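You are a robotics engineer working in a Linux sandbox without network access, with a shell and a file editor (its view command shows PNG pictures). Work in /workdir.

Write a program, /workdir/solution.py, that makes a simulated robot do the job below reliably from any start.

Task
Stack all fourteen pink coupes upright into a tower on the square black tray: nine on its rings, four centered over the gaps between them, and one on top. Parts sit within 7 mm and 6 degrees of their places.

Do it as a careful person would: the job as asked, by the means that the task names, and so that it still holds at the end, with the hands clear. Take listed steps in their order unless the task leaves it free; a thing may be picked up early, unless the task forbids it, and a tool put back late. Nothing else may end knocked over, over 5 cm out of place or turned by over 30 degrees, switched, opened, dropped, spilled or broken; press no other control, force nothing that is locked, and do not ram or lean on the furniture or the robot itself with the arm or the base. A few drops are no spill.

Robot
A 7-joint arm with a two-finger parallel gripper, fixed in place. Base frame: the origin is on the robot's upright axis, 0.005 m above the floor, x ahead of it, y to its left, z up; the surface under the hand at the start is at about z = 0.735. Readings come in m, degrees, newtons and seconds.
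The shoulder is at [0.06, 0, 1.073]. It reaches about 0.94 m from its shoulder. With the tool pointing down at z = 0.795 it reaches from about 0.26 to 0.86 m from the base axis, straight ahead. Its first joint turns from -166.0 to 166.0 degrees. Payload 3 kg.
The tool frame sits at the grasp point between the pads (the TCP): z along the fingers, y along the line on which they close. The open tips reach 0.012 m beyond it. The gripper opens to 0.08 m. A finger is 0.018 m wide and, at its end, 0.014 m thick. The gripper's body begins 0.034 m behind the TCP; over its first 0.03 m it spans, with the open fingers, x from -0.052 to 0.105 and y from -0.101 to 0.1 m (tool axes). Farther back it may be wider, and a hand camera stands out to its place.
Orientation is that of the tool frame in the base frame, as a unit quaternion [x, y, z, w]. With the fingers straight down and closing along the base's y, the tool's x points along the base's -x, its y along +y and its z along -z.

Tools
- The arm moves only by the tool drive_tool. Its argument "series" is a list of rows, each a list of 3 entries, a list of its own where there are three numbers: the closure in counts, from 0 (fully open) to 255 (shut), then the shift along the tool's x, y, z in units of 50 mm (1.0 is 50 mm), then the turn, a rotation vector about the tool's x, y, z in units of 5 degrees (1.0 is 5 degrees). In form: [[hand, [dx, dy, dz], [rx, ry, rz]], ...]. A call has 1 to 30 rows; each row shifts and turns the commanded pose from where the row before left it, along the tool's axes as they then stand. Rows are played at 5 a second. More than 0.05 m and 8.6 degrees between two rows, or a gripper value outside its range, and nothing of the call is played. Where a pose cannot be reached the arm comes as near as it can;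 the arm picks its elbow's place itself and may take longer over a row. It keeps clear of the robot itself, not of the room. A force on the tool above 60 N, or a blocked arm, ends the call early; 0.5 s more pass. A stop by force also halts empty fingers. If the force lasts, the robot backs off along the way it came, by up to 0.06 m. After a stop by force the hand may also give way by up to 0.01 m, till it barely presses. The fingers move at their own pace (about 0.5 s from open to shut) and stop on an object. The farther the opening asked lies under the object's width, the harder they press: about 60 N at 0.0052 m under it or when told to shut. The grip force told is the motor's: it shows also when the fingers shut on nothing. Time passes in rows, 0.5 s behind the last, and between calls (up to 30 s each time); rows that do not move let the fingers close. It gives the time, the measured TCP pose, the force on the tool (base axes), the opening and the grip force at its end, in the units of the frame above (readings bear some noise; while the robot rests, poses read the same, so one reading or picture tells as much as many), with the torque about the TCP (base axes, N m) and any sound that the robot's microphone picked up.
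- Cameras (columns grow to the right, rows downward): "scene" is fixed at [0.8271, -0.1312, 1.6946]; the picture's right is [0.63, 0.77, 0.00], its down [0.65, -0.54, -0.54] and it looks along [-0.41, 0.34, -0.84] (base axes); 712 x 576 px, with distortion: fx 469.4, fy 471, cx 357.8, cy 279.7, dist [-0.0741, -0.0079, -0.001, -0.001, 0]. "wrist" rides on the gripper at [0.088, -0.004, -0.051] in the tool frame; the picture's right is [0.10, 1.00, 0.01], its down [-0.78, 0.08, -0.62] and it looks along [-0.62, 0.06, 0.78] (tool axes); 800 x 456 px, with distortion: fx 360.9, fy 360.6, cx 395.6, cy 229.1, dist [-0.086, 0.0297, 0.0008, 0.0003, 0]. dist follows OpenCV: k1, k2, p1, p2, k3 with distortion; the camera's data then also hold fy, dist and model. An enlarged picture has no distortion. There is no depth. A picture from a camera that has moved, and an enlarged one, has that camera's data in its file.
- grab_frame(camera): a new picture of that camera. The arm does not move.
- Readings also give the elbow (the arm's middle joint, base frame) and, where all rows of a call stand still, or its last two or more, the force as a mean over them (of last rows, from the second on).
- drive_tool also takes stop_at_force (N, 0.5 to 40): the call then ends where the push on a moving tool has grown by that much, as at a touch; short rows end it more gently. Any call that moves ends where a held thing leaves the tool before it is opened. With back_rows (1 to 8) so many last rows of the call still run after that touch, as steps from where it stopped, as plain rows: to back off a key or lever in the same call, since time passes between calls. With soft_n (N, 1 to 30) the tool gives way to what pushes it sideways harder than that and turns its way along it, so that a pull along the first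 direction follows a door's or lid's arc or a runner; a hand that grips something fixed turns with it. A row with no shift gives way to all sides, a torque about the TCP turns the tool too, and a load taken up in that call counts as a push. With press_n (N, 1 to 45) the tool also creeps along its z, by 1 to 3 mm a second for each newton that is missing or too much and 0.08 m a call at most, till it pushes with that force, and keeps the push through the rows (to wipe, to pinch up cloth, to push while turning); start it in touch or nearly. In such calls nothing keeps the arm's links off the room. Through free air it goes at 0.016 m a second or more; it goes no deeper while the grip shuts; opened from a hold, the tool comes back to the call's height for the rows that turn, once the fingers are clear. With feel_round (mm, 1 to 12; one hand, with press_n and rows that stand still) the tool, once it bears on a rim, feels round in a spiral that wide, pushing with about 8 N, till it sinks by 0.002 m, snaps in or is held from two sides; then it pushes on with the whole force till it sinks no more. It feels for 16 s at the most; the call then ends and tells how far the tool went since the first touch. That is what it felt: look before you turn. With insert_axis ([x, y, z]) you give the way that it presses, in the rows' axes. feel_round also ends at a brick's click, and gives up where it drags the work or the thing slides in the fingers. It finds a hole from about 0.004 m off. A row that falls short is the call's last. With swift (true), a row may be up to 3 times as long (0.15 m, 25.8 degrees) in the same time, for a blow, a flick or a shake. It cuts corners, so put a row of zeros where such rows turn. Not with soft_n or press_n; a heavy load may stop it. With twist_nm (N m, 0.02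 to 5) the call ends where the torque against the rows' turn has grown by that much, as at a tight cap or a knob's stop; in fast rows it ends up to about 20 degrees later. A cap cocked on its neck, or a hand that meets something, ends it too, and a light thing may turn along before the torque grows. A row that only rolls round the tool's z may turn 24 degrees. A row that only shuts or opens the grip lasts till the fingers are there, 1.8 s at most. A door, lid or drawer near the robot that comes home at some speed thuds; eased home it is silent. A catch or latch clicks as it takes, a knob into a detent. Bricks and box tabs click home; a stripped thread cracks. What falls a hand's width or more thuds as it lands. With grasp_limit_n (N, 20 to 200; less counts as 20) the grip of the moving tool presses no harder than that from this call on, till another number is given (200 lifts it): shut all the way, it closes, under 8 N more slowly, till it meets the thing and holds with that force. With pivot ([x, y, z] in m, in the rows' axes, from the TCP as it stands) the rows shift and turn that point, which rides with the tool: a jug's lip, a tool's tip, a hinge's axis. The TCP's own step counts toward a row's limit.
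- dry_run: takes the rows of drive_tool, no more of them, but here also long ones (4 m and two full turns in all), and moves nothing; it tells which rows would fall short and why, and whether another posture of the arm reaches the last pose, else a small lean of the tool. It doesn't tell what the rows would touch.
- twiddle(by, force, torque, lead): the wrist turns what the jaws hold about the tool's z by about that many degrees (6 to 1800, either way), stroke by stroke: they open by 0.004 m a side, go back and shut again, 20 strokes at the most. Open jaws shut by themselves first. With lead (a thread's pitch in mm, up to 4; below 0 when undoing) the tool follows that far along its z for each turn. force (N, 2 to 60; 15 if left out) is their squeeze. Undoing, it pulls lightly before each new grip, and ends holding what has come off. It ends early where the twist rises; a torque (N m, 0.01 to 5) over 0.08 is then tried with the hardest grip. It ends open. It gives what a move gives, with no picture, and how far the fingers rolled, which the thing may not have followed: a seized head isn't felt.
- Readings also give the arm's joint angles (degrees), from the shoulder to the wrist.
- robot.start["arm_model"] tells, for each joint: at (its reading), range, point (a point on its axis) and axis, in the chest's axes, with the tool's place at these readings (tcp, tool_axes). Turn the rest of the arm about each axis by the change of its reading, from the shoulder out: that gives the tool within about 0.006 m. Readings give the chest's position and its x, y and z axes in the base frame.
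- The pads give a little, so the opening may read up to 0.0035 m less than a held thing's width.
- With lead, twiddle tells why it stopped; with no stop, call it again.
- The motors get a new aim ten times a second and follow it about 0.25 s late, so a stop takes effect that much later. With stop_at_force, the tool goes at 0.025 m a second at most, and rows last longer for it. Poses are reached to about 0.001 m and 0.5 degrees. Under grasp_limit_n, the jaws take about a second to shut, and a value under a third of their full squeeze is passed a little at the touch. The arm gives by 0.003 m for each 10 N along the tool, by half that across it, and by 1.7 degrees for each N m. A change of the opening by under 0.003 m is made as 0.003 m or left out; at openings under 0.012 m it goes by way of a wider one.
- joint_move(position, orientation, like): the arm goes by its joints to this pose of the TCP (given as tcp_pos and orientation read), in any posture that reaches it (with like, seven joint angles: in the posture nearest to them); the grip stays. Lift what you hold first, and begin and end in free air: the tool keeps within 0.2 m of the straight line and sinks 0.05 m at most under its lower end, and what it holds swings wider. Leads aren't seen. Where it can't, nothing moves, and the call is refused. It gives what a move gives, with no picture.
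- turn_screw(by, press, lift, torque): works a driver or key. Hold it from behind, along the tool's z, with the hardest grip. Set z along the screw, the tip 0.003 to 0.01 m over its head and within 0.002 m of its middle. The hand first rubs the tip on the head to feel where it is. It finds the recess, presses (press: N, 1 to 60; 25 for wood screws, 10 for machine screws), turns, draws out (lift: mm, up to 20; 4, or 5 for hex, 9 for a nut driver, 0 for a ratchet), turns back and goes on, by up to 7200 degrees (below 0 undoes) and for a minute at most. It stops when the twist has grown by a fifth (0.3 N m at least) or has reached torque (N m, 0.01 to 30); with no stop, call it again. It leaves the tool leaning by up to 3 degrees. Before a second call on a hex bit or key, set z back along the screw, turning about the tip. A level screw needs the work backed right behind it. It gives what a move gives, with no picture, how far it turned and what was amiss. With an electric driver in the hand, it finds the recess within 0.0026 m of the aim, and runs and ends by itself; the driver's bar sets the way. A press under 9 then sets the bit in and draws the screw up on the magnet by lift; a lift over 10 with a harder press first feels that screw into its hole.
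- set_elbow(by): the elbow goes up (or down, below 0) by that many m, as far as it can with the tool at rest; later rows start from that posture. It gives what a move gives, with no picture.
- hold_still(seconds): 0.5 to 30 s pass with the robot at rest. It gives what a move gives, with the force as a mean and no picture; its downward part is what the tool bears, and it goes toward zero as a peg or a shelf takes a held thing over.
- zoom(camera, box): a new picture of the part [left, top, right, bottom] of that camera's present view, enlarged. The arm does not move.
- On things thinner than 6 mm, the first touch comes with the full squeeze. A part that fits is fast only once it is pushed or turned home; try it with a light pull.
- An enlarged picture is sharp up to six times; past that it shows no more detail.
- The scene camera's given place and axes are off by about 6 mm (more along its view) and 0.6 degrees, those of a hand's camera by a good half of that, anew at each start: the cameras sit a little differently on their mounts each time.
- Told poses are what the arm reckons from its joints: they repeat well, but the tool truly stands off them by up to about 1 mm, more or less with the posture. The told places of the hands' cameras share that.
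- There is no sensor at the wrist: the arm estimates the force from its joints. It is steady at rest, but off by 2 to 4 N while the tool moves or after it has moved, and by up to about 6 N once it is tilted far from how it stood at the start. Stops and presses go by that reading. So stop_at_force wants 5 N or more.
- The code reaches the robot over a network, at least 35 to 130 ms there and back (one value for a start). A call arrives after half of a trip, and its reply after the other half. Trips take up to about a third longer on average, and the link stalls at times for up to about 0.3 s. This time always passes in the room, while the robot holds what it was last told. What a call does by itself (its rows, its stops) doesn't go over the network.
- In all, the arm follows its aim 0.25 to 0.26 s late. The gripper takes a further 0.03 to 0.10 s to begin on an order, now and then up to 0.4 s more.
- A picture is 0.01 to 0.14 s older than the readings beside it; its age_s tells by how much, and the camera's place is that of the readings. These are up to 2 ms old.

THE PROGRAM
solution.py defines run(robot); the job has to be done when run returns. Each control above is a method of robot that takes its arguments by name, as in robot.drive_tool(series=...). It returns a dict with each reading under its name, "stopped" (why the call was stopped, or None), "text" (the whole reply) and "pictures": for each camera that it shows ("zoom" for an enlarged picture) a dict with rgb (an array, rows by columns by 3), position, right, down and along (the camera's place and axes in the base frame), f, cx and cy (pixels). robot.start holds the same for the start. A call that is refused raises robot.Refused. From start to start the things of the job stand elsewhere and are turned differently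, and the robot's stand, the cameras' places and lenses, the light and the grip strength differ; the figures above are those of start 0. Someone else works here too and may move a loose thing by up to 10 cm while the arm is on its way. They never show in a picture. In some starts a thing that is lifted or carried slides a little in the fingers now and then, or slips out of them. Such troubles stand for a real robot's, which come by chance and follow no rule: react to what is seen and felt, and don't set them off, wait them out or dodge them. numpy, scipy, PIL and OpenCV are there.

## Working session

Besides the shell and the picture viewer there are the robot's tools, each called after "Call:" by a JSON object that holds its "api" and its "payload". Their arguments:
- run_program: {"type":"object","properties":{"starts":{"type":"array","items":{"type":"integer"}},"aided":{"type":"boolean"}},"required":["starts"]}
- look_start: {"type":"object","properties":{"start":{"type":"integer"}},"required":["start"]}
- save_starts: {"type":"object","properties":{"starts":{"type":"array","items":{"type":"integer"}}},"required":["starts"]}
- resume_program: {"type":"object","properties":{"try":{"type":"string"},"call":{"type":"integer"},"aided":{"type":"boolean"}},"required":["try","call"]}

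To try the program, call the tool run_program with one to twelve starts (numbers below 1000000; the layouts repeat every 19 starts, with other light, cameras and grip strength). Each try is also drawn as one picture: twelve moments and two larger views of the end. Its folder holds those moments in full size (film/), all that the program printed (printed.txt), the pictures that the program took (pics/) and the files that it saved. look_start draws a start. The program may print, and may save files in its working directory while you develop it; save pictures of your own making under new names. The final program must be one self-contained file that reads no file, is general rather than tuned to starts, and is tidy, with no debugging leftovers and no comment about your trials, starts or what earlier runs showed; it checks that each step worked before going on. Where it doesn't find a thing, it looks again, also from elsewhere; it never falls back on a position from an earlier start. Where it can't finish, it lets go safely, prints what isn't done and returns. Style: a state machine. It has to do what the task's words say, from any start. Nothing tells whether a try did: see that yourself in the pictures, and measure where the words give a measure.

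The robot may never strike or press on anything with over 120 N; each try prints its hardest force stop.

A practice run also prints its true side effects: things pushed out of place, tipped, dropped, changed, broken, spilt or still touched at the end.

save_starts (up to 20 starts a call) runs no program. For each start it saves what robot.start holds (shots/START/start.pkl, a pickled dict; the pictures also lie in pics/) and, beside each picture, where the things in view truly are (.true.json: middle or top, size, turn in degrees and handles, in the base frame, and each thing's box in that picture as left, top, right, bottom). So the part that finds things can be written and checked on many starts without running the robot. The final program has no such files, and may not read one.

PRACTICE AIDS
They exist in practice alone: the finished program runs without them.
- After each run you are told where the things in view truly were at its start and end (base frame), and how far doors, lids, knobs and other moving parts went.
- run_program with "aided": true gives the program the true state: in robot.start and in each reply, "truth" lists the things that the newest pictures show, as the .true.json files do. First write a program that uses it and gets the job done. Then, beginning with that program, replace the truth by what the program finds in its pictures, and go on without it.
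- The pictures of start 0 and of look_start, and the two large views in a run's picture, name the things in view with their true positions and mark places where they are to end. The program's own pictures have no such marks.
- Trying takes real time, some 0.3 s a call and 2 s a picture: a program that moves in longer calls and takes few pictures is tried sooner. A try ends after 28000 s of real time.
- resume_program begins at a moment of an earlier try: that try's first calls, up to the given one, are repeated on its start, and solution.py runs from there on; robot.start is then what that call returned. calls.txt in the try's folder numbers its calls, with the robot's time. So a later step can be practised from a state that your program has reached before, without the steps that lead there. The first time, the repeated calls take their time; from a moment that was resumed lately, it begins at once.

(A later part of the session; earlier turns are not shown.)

```bash
cd /workdir; sed -n 222,350p src/d_task.py
```

```text
        return start, end

    def steps(self, coupe, hold, play, others):
        """The ways to have the hand at a coupe among others, each rated by the room that it leaves."""
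        arm, table = self.arm, self.table
        obstacles, *scenery = (columns[flat_distance(columns[:, :3], coupe.centre) < 0.3]
                               for columns in (columns_of(others), *table.scenery))
        obstacles = np.vstack([obstacles, [*at_height(coupe.centre, table.floor + GROUND), 1.0]])
        parts, ahead = (np.vstack(arm.fingers(coupe.width + play)), arm.body), arm.direction(table.tray.centre)
        ways = frame_on(coupe.axis) @ SPINS @ frame_on(hold.axis).T
        for axes in ways[(tilt_of(-ways.T[2]) < MOST_LEAN) & (bearing(ahead) @ ways.T[2] > -0.4)]:
            position, lean = coupe.centre - axes @ hold.centre, tilt_of(-axes[:, 2])
            if not (arm.reaches(position, axes) and arm.reaches(at_height(position, table.level(2.4)), axes)):
                continue
            fingers, body = (part @ axes.T + position for part in parts)
            tips, bulk = clearance(fingers, obstacles), clearance(body, obstacles)
            if tips < 0.0005 or bulk < 0.005:
                continue
            around = [min(clearance(body, things), 0.012) for things in scenery]
            failed = sum(1 + 30 * max(np.sum(way * axes) - 2.75, 0) for spot, way in self.setbacks
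                         if flat_distance(spot, position) < 0.02)
            if lean > 30 and (min(around) < 0.01 or failed > 12):
                continue
            cramp = max(0.47 - np.linalg.norm(arm.flange(position, axes)), 0)
            awry = abs(wrap(azimuth(axes[:, 1]) - 90 - ahead))
            room = 1000 * min(tips, 0.007) + 200 * min(bulk, 0.02) + 1000 * sum(around)
            strain = 0.012 * awry + (0.1 + 2 * cramp) * lean + 10 * flat_distance(position, table.tray.centre)
            risk = 0.35 * min(slant_of(hold), MOST_LEAN) + 20 * by_foot(hold) + failed
            yield Step(coupe, hold, axes, room - strain - risk)

    def feasible(self, steps):
        """The distinct steps that the arm can carry out, the best first."""
        tried = []
        for step in sorted(steps, key=lambda step: -step.merit):
            if len(tried) > 40 or any(step.resembles(other) for other in tried):
                continue
            tried.append(step)
            if tilt_of(-step.axes[:, 2]) < 10 or self.arm.can_follow(*self.crossing(*step.pose), step.pose):
                yield step

    def picks(self, coupe, slants, others):
        """Ways to take a coupe across its rim, or from behind across its foot, at those slants to its axis."""
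        for slant in slants:
            axis = UP @ attitude(0, slant)
            depth = GRIP_DEPTH if abs(slant) < 100 else self.table.height - GRIP_DEPTH
            yield from self.steps(coupe, Coupe(depth * axis, axis, coupe.width, 1.0), GRIP_PLAY, others)

    def seating(self, hold, taken=None):
        """The step that puts a well-held coupe on the first place that is ready for it, or None."""
        if slant_of(hold) > SEATING_SLANT or hold.share < FOUND:
            return None
        seats, others = self.seats(), self.table.others(taken)
        for place in PLACES:
            if place in seats or not self.supported(place, seats):
                continue
            goal = self.table.ideal(place)
            for neighbour in (seats[other] for other in seats if other[2] == place[2]):
                squeeze = goal.width + 0.0015 - goal.distance(neighbour)
                goal = goal.shifted(np.clip(squeeze, 0, 0.002) * unit(at_level(goal.centre - neighbour.centre)))
            if self.has_room(goal, others, -0.002):
                for step in self.feasible(self.steps(goal, hold, RELEASE_PLAY, others)):
                    return replace(step, place=place)
        return None

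    def parking(self, hold, taken=None):
        """The step that stands a held coupe where it can be taken from straight above, or None."""
        table, others = self.table, self.table.others(taken)
        stands = [stand for stand in table.stands
                  if self.arm.reaches(stand.centre * [1.05, 1.05, 1], attitude(azimuth(stand.centre)))]
        if slant_of(hold) > SEATING_SLANT:
            stands += [table.ideal((*ring, 0)) for ring in RINGS]
        return next(self.feasible(step for stand in stands if self.has_room(stand, others, 0.005)
                                  for step in self.steps(stand, hold, GRIP_PLAY, others)), None)

    def handicap(self, coupe, others):
        """What keeps a fallen coupe from being stood up: 0 nothing, 1 other coupes, 2 how it lies, 3 the tower."""
        if any(self.picks(coupe, [RIGHTING_SLANT], others)):
            return 0
        if self.table.intrudes(coupe):
            return 3
        return 1 if any(self.picks(coupe, [RIGHTING_SLANT], [])) else 2

    def beds(self, taken=None):
        """Where and which way a coupe could lie with less handicap than it has, grouped from the best on."""
        table, others = self.table, self.table.others(taken)
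        groups = [[], [], [], []]
        for middle in [stand.centre for stand in table.stands] + [table.tray.centre]:
            for heading in azimuth(middle) + np.arange(90, 271, 30):
                bed = table.lying(middle, heading)
                if self.has_room(bed, others, 0.01):
                    groups[self.handicap(bed, others)].append((middle, heading))
        return groups[:self.handicap(taken, others)] if taken else groups

    def laying(self, hold, beds, taken=None):
        """The step that lays a held coupe on the best of the beds, or None."""
        table, others = self.table, self.table.others(taken)
        for group in beds:
            goals = [table.lying(*bed, -0.36) if by_foot(hold) else table.lying(*bed) for bed in group]
            for step in self.feasible(step for goal in goals for step in self.steps(goal, hold, GRIP_PLAY, others)):
                return step
        return None

    def has_room(self, goal, others, gap):
        bowl, stem, foot = goal.solids(24)
        points = np.vstack([bowl, stem, foot + TOLERANCE * UP])
        return clearance(points, columns_of(others)) > gap and not self.in_way(goal)

    def rescue(self, coupe):
        """The best slanted pick after which a coupe can be stood up, or else be laid in a better place, or None."""
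        picks = []
        for step in self.feasible(self.picks(coupe, SLANTS, self.table.others(coupe))):
            if self.seating(step.hold, coupe) or self.parking(step.hold, coupe):
                return step
            picks.append(step)
        beds = self.beds(coupe) if picks and not coupe.upright else []
        return next((step for step in picks if self.laying(step.hold, beds, coupe)), None)

    def reserve(self):
        """Keep free the least crowded room from which a coupe that has fallen by the tower can be taken."""
        table = self.table
        fallen = [coupe for coupe in table.coupes if not coupe.upright]
        picks = [step for coupe in fallen if table.intrudes(coupe)
                 for step in self.picks(coupe, SLANTS, [other for other in fallen if other is not coupe])]
        for step in picks:
            self.reserved = step.place_points(self.hand)
            step.merit -= 30 * sum(1 + 2 * table.buried(coupe) for coupe in table.coupes if self.in_way(coupe))
        step = next(self.feasible(picks), None)
        self.reserved = step.place_points(self.hand) if step else np.zeros((0, 3))
```

```bash
cd /workdir; cat dev/trace.py; cat dev/inj.py; cat dev/st.py; cat dev/lg.sh; wc -l runs/027_start84/log.txt
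```

```text
# ---- development trace (not part of the final program)
import pickle, builtins, time as _time, traceback
_LOG=open('log.txt','w'); _n=[0]
np.set_printoptions(precision=1,suppress=True,linewidth=200)
def _log(*a): builtins.print(*a,file=_LOG,flush=True)
def print(*a): _log(*a); builtins.print(*a)
def _c(c): return 'None' if c is None else '%s t%.0f s%.2f'%(np.round(c.centre*1000,1),tilt_of(c.axis),c.share)
def _pack(c): return None if c is None else (c.centre,c.axis,c.width)
INJECT=0
class _Spy:
    def __init__(s,robot): s.r=robot; s.start=robot.start; s.Refused=robot.Refused; s.b=None; s.rng=np.random.default_rng(int(1e4*sum(robot.start['tcp_pos']))); s.drops=sorted(s.rng.choice(14,INJECT,replace=False)); s.seen=list(robot.start.get('truth') or [])
    def __getattr__(s,name):
        def call(**kw):
            if INJECT and name=='drive_tool' and s.b._state=='carry' and s.b.previous is State.GRASP and s.drops and len(s.b.planner.seats())>=s.drops[0] and s.b.step.place:
                s.drops.pop(0); rows=kw['series']; k=int(s.rng.integers(5,max(6,min(12,len(rows)-2)))); op=int(255*(1-(s.b.table.width+.012)/.08))
                s.r.drive_tool(series=rows[:k]+[[op,*x[1:]] for x in rows[k:k+3]]); _n[0]+=1; _log('  INJECT row',k,'of',len(rows)); builtins.print('drop at',len(s.b.planner.seats()),'call',_n[0])
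                r=s.r.drive_tool(series=[[255,[0,0,0],[0,0,0]]]); r['stopped']='injected'
            else: r=getattr(s.r,name)(**kw)
            _n[0]+=1
            for t in r.get('truth') or []:
                c=np.array(t['centre']); held=s.b.hold is not None and np.linalg.norm(c-(r.get('tcp_pos') or s.b.arm.position))<.055
                if not held and not any(t['name']==o['name'] and np.abs(c-o['centre']).max()<.0025 and abs(t.get('tilt',0)-o.get('tilt',0))<3 for o in s.seen):
                    s.seen.append(t); _log('  TRUE',t['name'],t['centre'],t.get('tilt'))
            if name=='grab_frame':
                b=s.b; cam={k:v for k,v in r['pictures'][kw['camera']].items() if k!='rgb'}; t=b.table
                pickle.dump(dict(cam=cam,camera=kw['camera'],p=b.arm.position,R=b.arm.axes,opening=b.arm.opening,mount=b.arm.mount,truth=r.get('truth'),state=b._state,hold=_pack(b.hold),
                    target=b.step and _pack(b.step.coupe),tray=t and (t.tray.centre,t.tray.yaw,t.tray.pitch),coupes=t and [_pack(c) for c in t.coupes]),open('v%03d.pkl'%_n[0],'wb'))
                _log('  #%d pic'%_n[0])
            elif name=='dry_run': _log('  #%d dry'%_n[0],r['text'][:200])
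            else:
                odd=[l for l in r['text'].split('\n') if 'out of reach' in l or 'sound' in l.lower() or 'heard' in l]
                _log('  #%d %s t%.0f'%(_n[0],name[:5],r['time_s']),np.array(r['tcp_pos'])*1000,'F',r['ft_force'],'op',r['opening'],r['gripper_force'],'q',np.round(r['joint angles']).astype(int),(r['stopped'] or '')[:110],*odd)
            return r
        return call
def _wrap(cls,name,after):
    f=getattr(cls,name)
    def g(self,*a,**k):
        t=_time.process_time(); r=f(self,*a,**k); after(self,r,_time.process_time()-t,*a); return r
    setattr(cls,name,g)
def _state(name):
    f=getattr(TowerBuilder,name)
    def g(self):
        self._state=name; _log(name.upper()); return f(self)
    setattr(TowerBuilder,name,g)
for _s in State:
    if _s is not State.DONE: _state(_s.name.lower())
_wrap(Table,'take_stock',lambda s,r,t,*a:_log('  STOCK',len(s.coupes),'changed',r,'cpu %.1f'%t,'|'.join(_c(c) for c in s.coupes)))
_wrap(Table,'track_tray',lambda s,r,t,*a:_log('  TRAY moved',r,s.tray.centre*1000,'%.1f %.2f'%(s.tray.yaw,s.tray.pitch*1000)))
_wrap(Table,'contradicted',lambda s,r,t,*a:r and _log('  CONTRADICTED'))
_wrap(Table,'map_surroundings',lambda s,r,t,*a:_log('  POSTS cpu %.1f'%t,len(s.scenery[0]),sorted({(int(p[0]*50)*2,int(p[1]*50)*2) for p in s.scenery[1]})))
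_wrap(TowerBuilder,'see_hold',lambda s,r,t,*a:_log('  HOLD',s.hold.centre*1000,np.degrees(s.hold.axis[:2]),'%.2f'%s.hold.share))
for _m in ('next_pick','seating','parking','laying'):
    _wrap(Planner,_m,lambda s,r,t,*a,m=_m:_log('  '+m,'cpu %.1f'%t,r and (_c(r.coupe),r.place,'slant %.0f twist %.0f lean %.0f'%(slant_of(r.hold),s.arm.twist(*r.pose),tilt_of(-r.axes[:,2])))))
_fit=fit_coupe
def fit_coupe(views,guess,freedom,whole=True,**k):
    r=_fit(views,guess,freedom,whole,**k)
    if whole and _B[0]._state in ('approach','release'): _log('  fit',_c(r),'d',(r.centre-guess.centre)*1000)
    return r
_cal=calibrate
def calibrate(views,s,height=None):
    m,t=_cal(views,s,height); _log('  CAL',m*1000,t.centre*1000,'%.2f %.2f'%(t.yaw,t.pitch*1000),[ring_support([v],t)[0]*100//max(1,ring_support([v],t)[1])+0 for v in views].__repr__().replace('np.int64','')); return m,t
_B=[None]
def run(robot):
    if 'wrist' not in robot.start['pictures']:
        r=robot.grab_frame(camera='wrist'); robot.start['pictures']=r['pictures']; robot.start['truth']=r.get('truth')
    spy=_Spy(robot); b=spy.b=_B[0]=TowerBuilder(spy)
    try: b.run()
    except Exception: print(traceback.format_exc()[-900:])
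    print(' '.join('%s%d'%(k.name[:3],v) for k,v in b.visits.items()))
    if robot.start.get('truth') and b.table:
        T=robot.grab_frame(camera='scene')['truth']+robot.grab_frame(camera='wrist')['truth']
        tr=[t for t in T if t['name']=='square drip tray'][0]; cs=[t for t in T if t['name']=='tasting coupe']
        tray=Tray(np.array(tr['centre']),tr['yaw'],tr['size'][0]*.2773).facing(b.table.tray.yaw); H=tr['size'][0]/3.8*1.296; z0=min(c['centre'][2] for c in cs if c['tilt']<3)
        E=[min((round(1000*float(np.linalg.norm(at_height(tray.spot(i,j),z0+k*H)-c['centre'])),1),c['tilt']) for c in cs) for i,j,k in PLACES]
        _log('ERRS',E); print('WORST',max(e[0] for e in E),max(e[1] for e in E))
INJECT=2
import sys,glob,re
# story of the odd parts of a run, in short
for a in sys.argv[1:]:
    a,*rng=a.split(':'); lo,hi=map(int,rng) if rng else (0,9999)
    r=sorted(glob.glob(f'/workdir/runs/*_start{a}'))[-1]; print('==',r.split('/')[-1]); n=0; st=''; odd=False; last=''; seen=set()
    for l in open(r+'/log.txt'):
        l=re.sub(' +',' ',l.strip()); m=re.match(r'#(\d+)',l)
        if m: n=int(m[1])
        out=None
        if re.fullmatch('[A-Z_]+',l):
            if l=='RECOVER' or (st,l)==('SET_DOWN','CARRY'): out=f'{st}->{l} '+re.sub(r' q \[.*?\]|; the commanded.*','',last)[:150]
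            st=l
        elif l.startswith('TRUE tasting') and not l.endswith(' 0'): out=l[13:]
        elif l.startswith('STOCK'):
            o=[c for c in l.split('cpu')[1].split(' ',2)[2].split('|') if ' t0 ' not in c]
            if o or 'STOCK 14' not in l: out=l.split('[')[0]+'|'.join(o)
        elif l.startswith('next_pick'):
            odd='None' in l[-6:] or ' t0 ' not in l or int(re.search(r'lean (\d+)',l)[1])>25
            if odd: out=l
        elif st=='CARRY' and (l.startswith('parking') and 'None' not in l[-6:] or l.startswith('laying')): out=l
        elif odd and l.startswith('HOLD') or 'INJECT' in l or 'Error' in l or 'moved True' in l: out=l
        if out and lo<=n<=hi: print(n,out.replace("'",''))
        if not l.endswith('pic') and not l.startswith('TRUE'): last=l
#!/bin/sh
# lg.sh start from to
r=$(ls -d /workdir/runs/*_start$1 | tail -1)
sed -n "/#$2 /,/#$3 /p" $r/log.txt | grep -v " pic$" | sed "s/  */ /g; s/; the comm.*//; s/the force on the tool changed by as much as was asked/touch/; ${Q:-s/ q \[[^]]*\]//}" | cut -c1-${W:-170}
1892 runs/027_start84/log.txt
```

```bash
cd /workdir; grep -E "next_pick|INJECT|^RECOVER|^SURVEY|TRAY moved|^CARRY" -A0 runs/027_start84/log.txt | grep -v "^--" | sed 's/  */ /g' | grep -v ^CARRY | cut -c1-130 | head -90
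```

```text
SURVEY
 TRAY moved False [495.5 509.6 746.7] 51.5 57.43
 next_pick cpu 0.6 ('[391.6 629.5 817.3] t0 s0.54', None, 'slant 0 twist -12 lean 0')
 next_pick cpu 0.5 ('[622.2 397.8 817.3] t0 s0.57', None, 'slant 0 twist 15 lean 0')
 next_pick cpu 0.5 ('[312.4 573.7 817.3] t0 s0.60', None, 'slant 0 twist -41 lean 0')
 next_pick cpu 0.4 ('[311.6 659.8 817.3] t0 s0.64', None, 'slant 0 twist -19 lean 0')
 next_pick cpu 0.4 ('[618.4 305.8 817.3] t0 s0.62', None, 'slant 0 twist 21 lean 0')
 next_pick cpu 0.4 ('[688.5 330.1 817.3] t0 s0.63', None, 'slant 0 twist 22 lean 0')
 next_pick cpu 0.3 ('[248.8 623.5 817.3] t0 s0.61', None, 'slant 0 twist -23 lean 0')
 INJECT row 7 of 15
RECOVER
SURVEY
 TRAY moved False [495.5 509.6 746.7] 51.5 57.43
 next_pick cpu 0.3 ('[340.4 595.3 817.3] t0 s0.59', None, 'slant 0 twist -15 lean 0')
 next_pick cpu 0.3 ('[680.9 247.7 817.3] t0 s0.75', None, 'slant 0 twist 63 lean 0')
 next_pick cpu 0.3 ('[766.3 264. 817.3] t0 s0.71', None, 'slant 0 twist 30 lean 0')
SURVEY
 TRAY moved False [495.5 509.6 746.7] 51.5 57.43
 next_pick cpu 0.2 ('[730.2 200. 817.3] t0 s0.78', None, 'slant 0 twist 33 lean 0')
 next_pick cpu 0.2 ('[149.8 687.4 817.3] t0 s0.76', None, 'slant 0 twist -33 lean 0')
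 next_pick cpu 0.1 ('[248.7 745.3 817.3] t0 s0.59', None, 'slant 0 twist -26 lean 0')
 next_pick cpu 0.5 ('[165.7 785.2 817.3] t0 s0.74', None, 'slant 8 twist -32 lean 8')
SURVEY
 TRAY moved False [495.5 509.6 746.7] 51.5 57.43
 next_pick cpu 1.7 ('[500.3 469. 888. ] t0 s0.62', None, 'slant 0 twist 48 lean 0')
 next_pick cpu 1.7 ('[456. 506.4 888. ] t0 s0.74', None, 'slant 0 twist -2 lean 0')
 next_pick cpu 1.5 ('[534.6 514.4 888. ] t0 s0.67', None, 'slant 0 twist 53 lean 0')
 next_pick cpu 1.6 ('[492.1 551. 888. ] t0 s0.76', None, 'slant 0 twist -2 lean 0')
 next_pick cpu 1.2 ('[494.8 508.9 817.3] t0 s0.62', None, 'slant 0 twist -44 lean 0')
 next_pick cpu 1.1 ('[450.1 546.3 817.1] t4 s0.51', None, 'slant 0 twist -3 lean 4')
 next_pick cpu 0.3 ('[381.8 631.5 817.3] t0 s0.69', None, 'slant 0 twist -18 lean 0')
 next_pick cpu 0.2 ('[628.5 388.1 817.3] t0 s0.72', None, 'slant 0 twist 16 lean 0')
SURVEY
 TRAY moved False [495.5 509.6 746.7] 51.5 57.43
 next_pick cpu 0.2 ('[308.6 584.6 817.3] t0 s0.88', None, 'slant 0 twist -17 lean 0')
 next_pick cpu 0.2 ('[306. 661.5 817.3] t0 s0.76', None, 'slant 0 twist -20 lean 0')
 next_pick cpu 0.1 ('[626.5 304.5 817.3] t0 s0.77', None, 'slant 0 twist 22 lean 0')
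 next_pick cpu 0.1 ('[693. 322.8 817.3] t0 s0.78', None, 'slant 0 twist 23 lean 0')
SURVEY
 TRAY moved False [495.5 509.6 746.7] 51.5 57.43
 next_pick cpu 1.7 ('[499.9 468.5 888. ] t0 s0.58', None, 'slant 0 twist 48 lean 0')
 next_pick cpu 1.5 ('[456.4 506.1 888. ] t0 s0.74', None, 'slant 0 twist -2 lean 0')
 next_pick cpu 1.5 ('[535.8 514.9 888. ] t0 s0.65', None, 'slant 0 twist -47 lean 0')
 next_pick cpu 1.3 ('[490.8 550.8 888. ] t0 s0.76', None, 'slant 0 twist -2 lean 0')
 next_pick cpu 1.3 ('[495.2 508.4 817.3] t0 s0.50', None, 'slant 0 twist 51 lean 0')
 next_pick cpu 1.0 ('[451.5 545.5 815.3] t5 s0.52', None, 'slant 0 twist -3 lean 5')
 next_pick cpu 0.3 ('[381.9 631.3 817.3] t0 s0.70', None, 'slant 0 twist -18 lean 0')
 next_pick cpu 0.2 ('[629.3 387.7 817.3] t0 s0.76', None, 'slant 0 twist 16 lean 0')
SURVEY
 TRAY moved False [495.5 509.6 746.7] 51.5 57.43
 next_pick cpu 0.2 ('[309. 584.4 817.3] t0 s0.85', None, 'slant 0 twist -17 lean 0')
 next_pick cpu 0.2 ('[305.9 661.7 817.3] t0 s0.81', None, 'slant 0 twist -20 lean 0')
 next_pick cpu 0.1 ('[627.1 304.4 817.3] t0 s0.81', None, 'slant 0 twist 22 lean 0')
 next_pick cpu 0.1 ('[691.3 324.8 817.3] t0 s0.79', None, 'slant 0 twist 23 lean 0')
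SURVEY
 TRAY moved False [495.5 509.6 746.7] 51.5 57.43
 next_pick cpu 1.6 ('[499.9 467.4 888. ] t0 s0.59', None, 'slant 0 twist 48 lean 0')
 next_pick cpu 1.4 ('[455.4 505.8 888. ] t0 s0.74', None, 'slant 0 twist -2 lean 0')
 next_pick cpu 1.3 ('[534.7 514.6 888. ] t0 s0.65', None, 'slant 0 twist 53 lean 0')
 next_pick cpu 1.3 ('[491.5 550.9 888. ] t0 s0.76', None, 'slant 0 twist -2 lean 0')
 next_pick cpu 1.1 ('[451.1 545.5 815. ] t4 s0.52', None, 'slant 0 twist -47 lean 4')
 next_pick cpu 0.2 ('[381.9 632.4 817.3] t0 s0.66', None, 'slant 0 twist -18 lean 0')
SURVEY
 TRAY moved False [495.5 509.6 746.7] 51.5 57.43
 next_pick cpu 0.2 ('[629.6 388.1 817.3] t0 s0.74', None, 'slant 0 twist 16 lean 0')
 next_pick cpu 0.2 ('[308. 583.7 817.3] t0 s0.85', None, 'slant 0 twist -17 lean 0')
 next_pick cpu 0.1 ('[305.9 661.6 817.3] t0 s0.82', None, 'slant 0 twist -20 lean 0')
 next_pick cpu 0.1 ('[626.5 304.6 817.3] t0 s0.81', None, 'slant 0 twist 22 lean 0')
SURVEY
 TRAY moved False [495.5 509.6 746.7] 51.5 57.43
 next_pick cpu 1.6 ('[500.7 468.1 888. ] t0 s0.64', None, 'slant 0 twist 48 lean 0')
 next_pick cpu 1.5 ('[454.6 505.7 888. ] t0 s0.74', None, 'slant 0 twist -2 lean 0')
 next_pick cpu 1.5 ('[535. 513.8 888. ] t0 s0.67', None, 'slant 0 twist -47 lean 0')
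```

```bash
cd /workdir; grep -E "STOCK" runs/027_start84/log.txt | sed 's/  */ /g' | sed -n 3,6p | tr '|' '\n' | grep -E "STOCK|\[4[45].* 54|\[49.* 50"; grep -n "TRUE tasting" runs/027_start84/log.txt | grep -E "0\.4[45].*0\.54|0\.49.*0\.50" ; ls runs/027_start84 | head -5
```

```text
 STOCK 14 changed False cpu 3.3 [730.2 200. 817.3] t0 s0.78
[494.8 508.9 817.3] t0 s0.62
[449.9 545.5 817.3] t0 s0.52
 STOCK 14 changed False cpu 2.8 [830.9 208.5 817.3] t0 s0.70
[494.8 508.9 817.3] t0 s0.62
[450.1 546.3 817.1] t4 s0.51
 STOCK 14 changed False cpu 3.1 [830.9 208.5 817.3] t0 s0.70
[495.2 508.4 817.3] t0 s0.50
[450.3 543.7 817.3] t0 s0.54
 STOCK 14 changed True cpu 2.2 [830.9 208.5 817.3] t0 s0.70
[495.2 508.4 817.3] t0 s0.50
[451.5 545.5 815.3] t5 s0.52
80:  TRUE tasting coupe [0.494, 0.509, 0.781] 0
146:  TRUE tasting coupe [0.449, 0.545, 0.781] 0
calls.txt
film
film.png
log.txt
pics
```

```bash
cd /workdir; sed -n 1,330p src/b_see.py
```

```text
# ---------------------------------------------------------------- geometry

def unit(v):
    return v / np.linalg.norm(v, axis=-1, keepdims=True)


def wrap(angle, low=-180.0):
    return (angle - low) % 360.0 + low


def flat_distance(a, b):
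    return np.linalg.norm((np.asarray(a) - b)[..., :2], axis=-1)


def at_height(point, z):
    return np.array([point[0], point[1], z])


def at_level(v):
    return v * [1.0, 1.0, 0.0]


def bearing(angle):
    """Level unit vectors at the given angles."""
    a = np.radians(angle)
    return np.stack([np.cos(a), np.sin(a), np.zeros_like(a)], axis=-1)


def azimuth(v):
    return np.degrees(np.arctan2(v[1], v[0]))


def tilt_of(axis):
    return np.degrees(np.arccos(np.clip(axis[2], -1, 1)))


def frame_on(axis):
    """Axes whose z is the given one and whose y is level."""
    return Rotation.from_euler("ZY", [azimuth(axis), tilt_of(axis)], degrees=True).as_matrix()


def turn_between(a, b):
    return Rotation.align_vectors([b], [a])[0].as_matrix()


def attitude(yaw, lean=0.0):
    """Tool axes with the camera looking along yaw and the fingers leaning that way from straight down."""
    return Rotation.from_euler("ZY", [yaw, 180.0 - lean], degrees=True).as_matrix()


def lattice(*ranges):
    return np.stack(np.meshgrid(*ranges, indexing="ij"), axis=-1).reshape(-1, len(ranges))


def circle(centre, radius, count, axes=np.eye(3)):
    return centre + radius * bearing(np.arange(count) * 360.0 / count) @ axes.T


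def clearance(points, columns):
    """Least distance from points to upright cylinders, given as rows of x, y, top and radius."""
    aside = cdist(points[:, :2], columns[:, :2]) - columns[:, 3]
    above = points[:, 2:] - columns[:, 2]
    outside = np.sqrt(np.min(np.maximum(aside, 0) ** 2 + np.maximum(above, 0) ** 2, initial=np.inf))
    return outside or np.min(np.maximum(aside, above))


# ------------------------------------------------------------------ vision

class View:
    """A picture, its camera model and the colour maps that the detectors read."""

    def __init__(self, picture, mount=np.zeros(6), hand=()):
        told = np.array([picture["right"], picture["down"], picture["along"]]).T
        self.told_axes = Rotation.from_matrix(told).as_matrix()
        self.told_origin = np.array(picture["position"], float)
        self.focal = np.array([picture["f"], picture.get("fy", picture["f"])])
        self.middle = np.array([picture["cx"], picture["cy"]])
        self.lens = np.array(picture.get("dist", np.zeros(5)), float)
        self.size = np.array(picture["rgb"].shape[1::-1])
        self.hand = list(hand)
        self.remount(mount)
        smooth = cv2.GaussianBlur(picture["rgb"].astype(np.float32), (0, 0), 0.6)
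        self.logs = np.log(smooth + 20)
        red, green, blue = cv2.split(self.logs)
        self.light = (red + green + blue) / 3
        self.gold = green - blue
        self.tint = np.clip(32 * cv2.merge([red - green, self.gold]) + 24, 0, 63).astype(int) @ [64, 1]
        slopes = [cv2.Sobel(smooth, -1, dx, 1 - dx, scale=1 / 1200) for dx in (0, 1)]
        self.edge = np.sqrt(np.sqrt(np.sum(slopes[0] ** 2 + slopes[1] ** 2, axis=2)))

    def remount(self, mount):
        """Correct the told camera pose by a shift and a turn (radians) in its own axes."""
        self.origin = self.told_origin + self.told_axes @ mount[:3]
        self.axes = self.told_axes @ Rotation.from_rotvec(mount[3:]).as_matrix()

    def project(self, points):
        local = (points - self.origin) @ self.axes
        depth = np.maximum(local[..., 2], 1e-4)
        x, y = local[..., 0] / depth, local[..., 1] / depth
        k1, k2, p1, p2, k3 = self.lens
        r2 = np.minimum(x * x + y * y, 3.0)
        gain = 1 + r2 * (k1 + r2 * (k2 + r2 * k3)) + np.clip(2 * (p1 * y + p2 * x), -0.02, 0.02)
        return np.stack([x * gain + p2 * r2, y * gain + p1 * r2], axis=-1) * self.focal + self.middle

    def rays(self, pixels):
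        """Lines of sight through pixels, in the camera's own axes."""
        bent = ((pixels - self.middle) / self.focal).reshape(-1, 1, 2)
        flat = cv2.undistortPointsIter(bent, np.eye(3), self.lens, None, None,
                                       (cv2.TERM_CRITERIA_COUNT, 20, 0)).reshape(-1, 2)
        return np.column_stack([flat, np.ones(len(flat))])

    def land(self, rays, z):
        """Where lines of sight meet the level plane at height z."""
        lines = rays @ self.axes.T
        return self.origin + lines * (z - self.origin[2]) / lines[:, 2:]

    def contains(self, pixels, margin=2):
        return np.all((pixels >= margin) & (pixels <= self.size - 1 - margin), axis=-1)

    def depth(self, points):
        return (points - self.origin) @ self.axes[:, 2]

    def scale(self, point):
        """Pixels per metre at a point."""
        return self.focal[0] / max(self.depth(point), 0.02)

    def contour(self, solid, count):
        """A loop of points along the outline that a convex solid shows."""
        corners = cv2.convexHull(self.project(solid).astype(np.float32), returnPoints=False).ravel()
        loop = solid[np.append(corners, corners[0])]
        way = np.append(0, np.cumsum(np.linalg.norm(np.diff(self.project(loop), axis=0), axis=1)))
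        return np.column_stack([np.interp(np.arange(count) * way[-1] / count, way, values) for values in loop.T])

    def hidden(self, solids=()):
        """A mask of the hand and of other convex solids, each given as points on it."""
        mask = np.zeros(self.size[::-1], np.uint8)
        for solid in self.hand + list(solids):
            pixels = np.clip(self.project(solid), -3000, 3000).round().astype(np.int32)
            if self.contains(pixels).any():
                cv2.fillConvexPoly(mask, cv2.convexHull(pixels), 1)
        return mask

    def shows(self, points, solids):
        """Which points of a thing are in the picture, and behind neither the hand nor a nearer solid."""
        distance = np.linalg.norm(points.mean(axis=0) - self.origin)
        nearer = [solid for solid in solids if np.linalg.norm(solid.mean(axis=0) - self.origin) < distance]
        pixels = self.project(points)
        return self.contains(pixels, 6) & (sample(self.hidden(nearer), pixels) == 0)


def sample(image, pixels):
    """An image's values at an array of pixels of any shape."""
    flat = np.clip(pixels, -1, 9999).astype(np.float32).reshape(-1, 2)
    sheet = np.pad(flat, ((0, -len(flat) % 1024), (0, 0))).reshape(-1, 1024, 2)
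    values = cv2.remap(image, sheet, None, cv2.INTER_LINEAR, borderMode=cv2.BORDER_REPLICATE)
    return values.reshape(-1, *image.shape[2:])[:len(flat)].reshape(pixels.shape[:-1] + image.shape[2:])


class Plan:
    """A view redrawn as if seen from above, on a level square round a point."""

    def __init__(self, view, centre, reach, cell):
        steps = np.arange(-reach, reach, cell)
        x, y = np.meshgrid(steps, steps, indexing="ij")
        self.cell = cell
        self.points = centre + np.stack([x, y, np.zeros_like(x)], axis=-1)
        self.pixels = view.project(self.points)
        self.seen = view.contains(self.pixels).astype(np.float32)

    def draw(self, image):
        return sample(image, self.pixels)

    def lines(self, image, width, full):
        """Strength (0 to 1) of thin lines that stand out in a colour map."""
        size = 2 * int(width / self.cell) + 1
        disc = cv2.getStructuringElement(cv2.MORPH_ELLIPSE, (size, size))
        ridge = cv2.morphologyEx(self.draw(image), cv2.MORPH_TOPHAT, disc)
        return np.minimum(ridge / full, 1) * self.seen

    def round_mean(self, layer, inner, outer):
        """Mean of a layer over an annulus round every cell."""
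        count = int(outer / self.cell) + 2
        distance = np.hypot(*np.mgrid[-count:count + 1, -count:count + 1]) * self.cell
        kernel = np.clip(np.minimum(distance - inner, outer - distance) / self.cell + 1, 0, 1)
        return cv2.filter2D(layer, -1, (kernel / kernel.sum()).astype(np.float32),
                            borderType=cv2.BORDER_CONSTANT)

    def peaks(self, score, spacing, least):
        """Cells of the local maxima, the best first."""
        tops = (score == maximum_filter(score, 2 * int(spacing / self.cell) + 1)) & (score > least)
        return np.argwhere(tops)[np.argsort(-score[tops])]


def trace(view, image, loop, width, search, least):
    """Look across the picture of a loop of points for a thin line in a colour map.

    Gives the line's pixels, the directions looked in, and where it was found."""
    pixels = view.project(loop)
    along = np.roll(pixels, -1, axis=0) - np.roll(pixels, 1, axis=0)
    across = unit(along[:, ::-1] * [1, -1] + 1e-9)
    scale = view.scale(loop.mean(axis=0))
    step = max(width * scale, 2.2) / 8
    span = int(search * scale / step) + 2
    offsets = np.arange(-span - 10, span + 11) * step
    profile = sample(image, pixels[:, None] + offsets[:, None] * across[:, None])
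    profile = gaussian_filter1d(profile, 2.5, axis=1)
    middle = profile[:, 10:-10]
    ridge = middle - np.maximum(profile[:, :-20], profile[:, 20:])
    crest = (middle >= profile[:, 9:-11]) & (middle > profile[:, 11:-9])
    nearness = 1 - 0.5 * np.linspace(-1, 1, 2 * span + 1) ** 2
    best = np.argmax(np.where(crest, ridge, 0) * nearness, axis=1)
    rows = np.arange(len(loop))
    before, top, after = (profile[rows, best + k] for k in (9, 10, 11))
    fine = np.clip(0.5 * (after - before) / np.maximum(2 * top - before - after, 1e-6), -1, 1)
    found = pixels + (offsets[best + 10] + fine * step)[:, None] * across
    return found, across, crest[rows, best] & (ridge[rows, best] > least) & view.contains(found, 4)


@dataclass
class Tray:
    """The three-by-three pattern of rings on the black tray."""
    centre: np.ndarray
    yaw: float
    pitch: float

    def spot(self, i, j):
        return self.centre + self.pitch * (i * bearing(self.yaw) + j * bearing(self.yaw + 90))

    def facing(self, yaw):
        """The same pattern, numbered from the side nearest to yaw."""
        return Tray(self.centre, yaw + (self.yaw - yaw + 45) % 90 - 45, self.pitch)


def find_tray(view, centre, reach, pitches=np.arange(0.048, 0.074, 0.001)):
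    """The ring pattern on the level plane round a point, or None."""
    plan = Plan(view, centre, reach, 0.002)
    lines = plan.lines(view.light, 0.006, 0.35)
    yaws = np.arange(0.0, 90.0, 1.5)
    pattern = np.array([[Tray(np.zeros(3), yaw, 1.0).spot(*ring)[:2] for ring in RINGS] for yaw in yaws])
    best, tray = 0.25, None
    for pitch in pitches:
        radius = RING_PER_PITCH * pitch
        score = plan.round_mean(lines, radius, radius) - plan.round_mean(lines, 0, 0.7 * radius)
        for cell in plan.peaks(score, 0.02, 0.1)[:12]:
            middles = cell + pattern * pitch / plan.cell
            rings = middles[:, :, None] + pattern[:, None] * pitch / plan.cell
            fits = sample(score, rings.reshape(-1, 9, 2)[..., ::-1]).mean(axis=1)
            if fits.max() > best:
                best, k = fits.max(), fits.argmax()
                middle = plan.points[0, 0] + np.r_[middles.reshape(-1, 2)[k], 0] * plan.cell
                tray = Tray(middle, yaws[k // 9], pitch)
    return tray


def trace_rings(view, tray, search=0.004):
    """Lines of sight to points on the rings, and the ring that each belongs to."""
    pixels, owners = [], []
    for ring in RINGS:
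        loop = circle(tray.spot(*ring), RING_PER_PITCH * tray.pitch, 36)
        found, _, good = trace(view, view.light, loop, 0.0018, search, 0.2)
        pixels += list(found[good])
        owners += [ring] * good.sum()
    if not pixels:
        return np.zeros((0, 3)), np.zeros((0, 2))
    return view.rays(np.array(pixels)), np.array(owners, float)


def ring_misses(view, tray, rays, owners):
    middles = tray.spot(owners[:, :1], owners[:, 1:])
    return flat_distance(view.land(rays, tray.centre[2]), middles) - RING_PER_PITCH * tray.pitch


def ring_support(views, tray, coupes=()):
    """How many points of the bare rings the views show where the tray has them, and how many they should."""
    bare = [ring for ring in RINGS if all(flat_distance(c.foot, tray.spot(*ring)) > 0.02 for c in coupes)]
    solids = solids_of(coupes)
    there = due = 0
    for view, ring in product(views, bare):
        loop = circle(tray.spot(*ring), RING_PER_PITCH * tray.pitch, 36)
        found, _, good = trace(view, view.light, loop, 0.0018, 0.004, 0.2)
        close = flat_distance(view.land(view.rays(found), tray.centre[2]), loop) < 0.003
        shown = view.shows(loop, solids)
        there, due = there + np.sum(shown & good & close), due + np.sum(shown)
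    return there, due


def rings_agree(views, tray):
    """Whether every view shows the bare tray at this pose."""
    return all(there > 0.6 * due for there, due in (ring_support([view], tray) for view in views))


def robust_fit(misses, guess):
    rough = least_squares(misses, guess, loss="soft_l1", f_scale=0.003, x_scale="jac", gtol=None)
    return least_squares(misses, rough.x, loss="soft_l1", f_scale=0.0005, x_scale="jac", gtol=None).x


def refine_tray(views, tray):
    """The tray shifted and turned onto the rings that the views show."""
    traces = [trace_rings(view, tray) for view in views]

    def moved(x):
        return Tray(tray.centre + [x[0], x[1], 0], tray.yaw + x[2], tray.pitch)

    def misses(x):
        return np.concatenate([ring_misses(view, moved(x), *traced) for view, traced in zip(views, traces)]
                              + [1e-4 * x])

    return moved(robust_fit(misses, np.zeros(3)))


def calibrate(views, sightings, height=None):
    """The hand camera's mounting error and the tray, from several views of the rings and a felt height."""
    traces = [trace_rings(view, seen) for view, seen in zip(views, sightings)]

    def tray_of(x):
        return Tray(np.r_[x[6:8], x[10] if height is None else height], x[8], x[9])

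    def misses(x):
        for view in views:
            view.remount(x[:6])
        rings = [ring_misses(view, tray_of(x), *traced) for view, traced in zip(views, traces)]
        return np.concatenate(rings + [0.05 * x[:6]] * 25)

    first = sightings[0]
    guess = np.r_[np.zeros(6), first.centre[:2], first.yaw, first.pitch, first.centre[2]]
    x = robust_fit(misses, guess if height is None else guess[:10])
    misses(x)
    return x[:6], tray_of(x)
```

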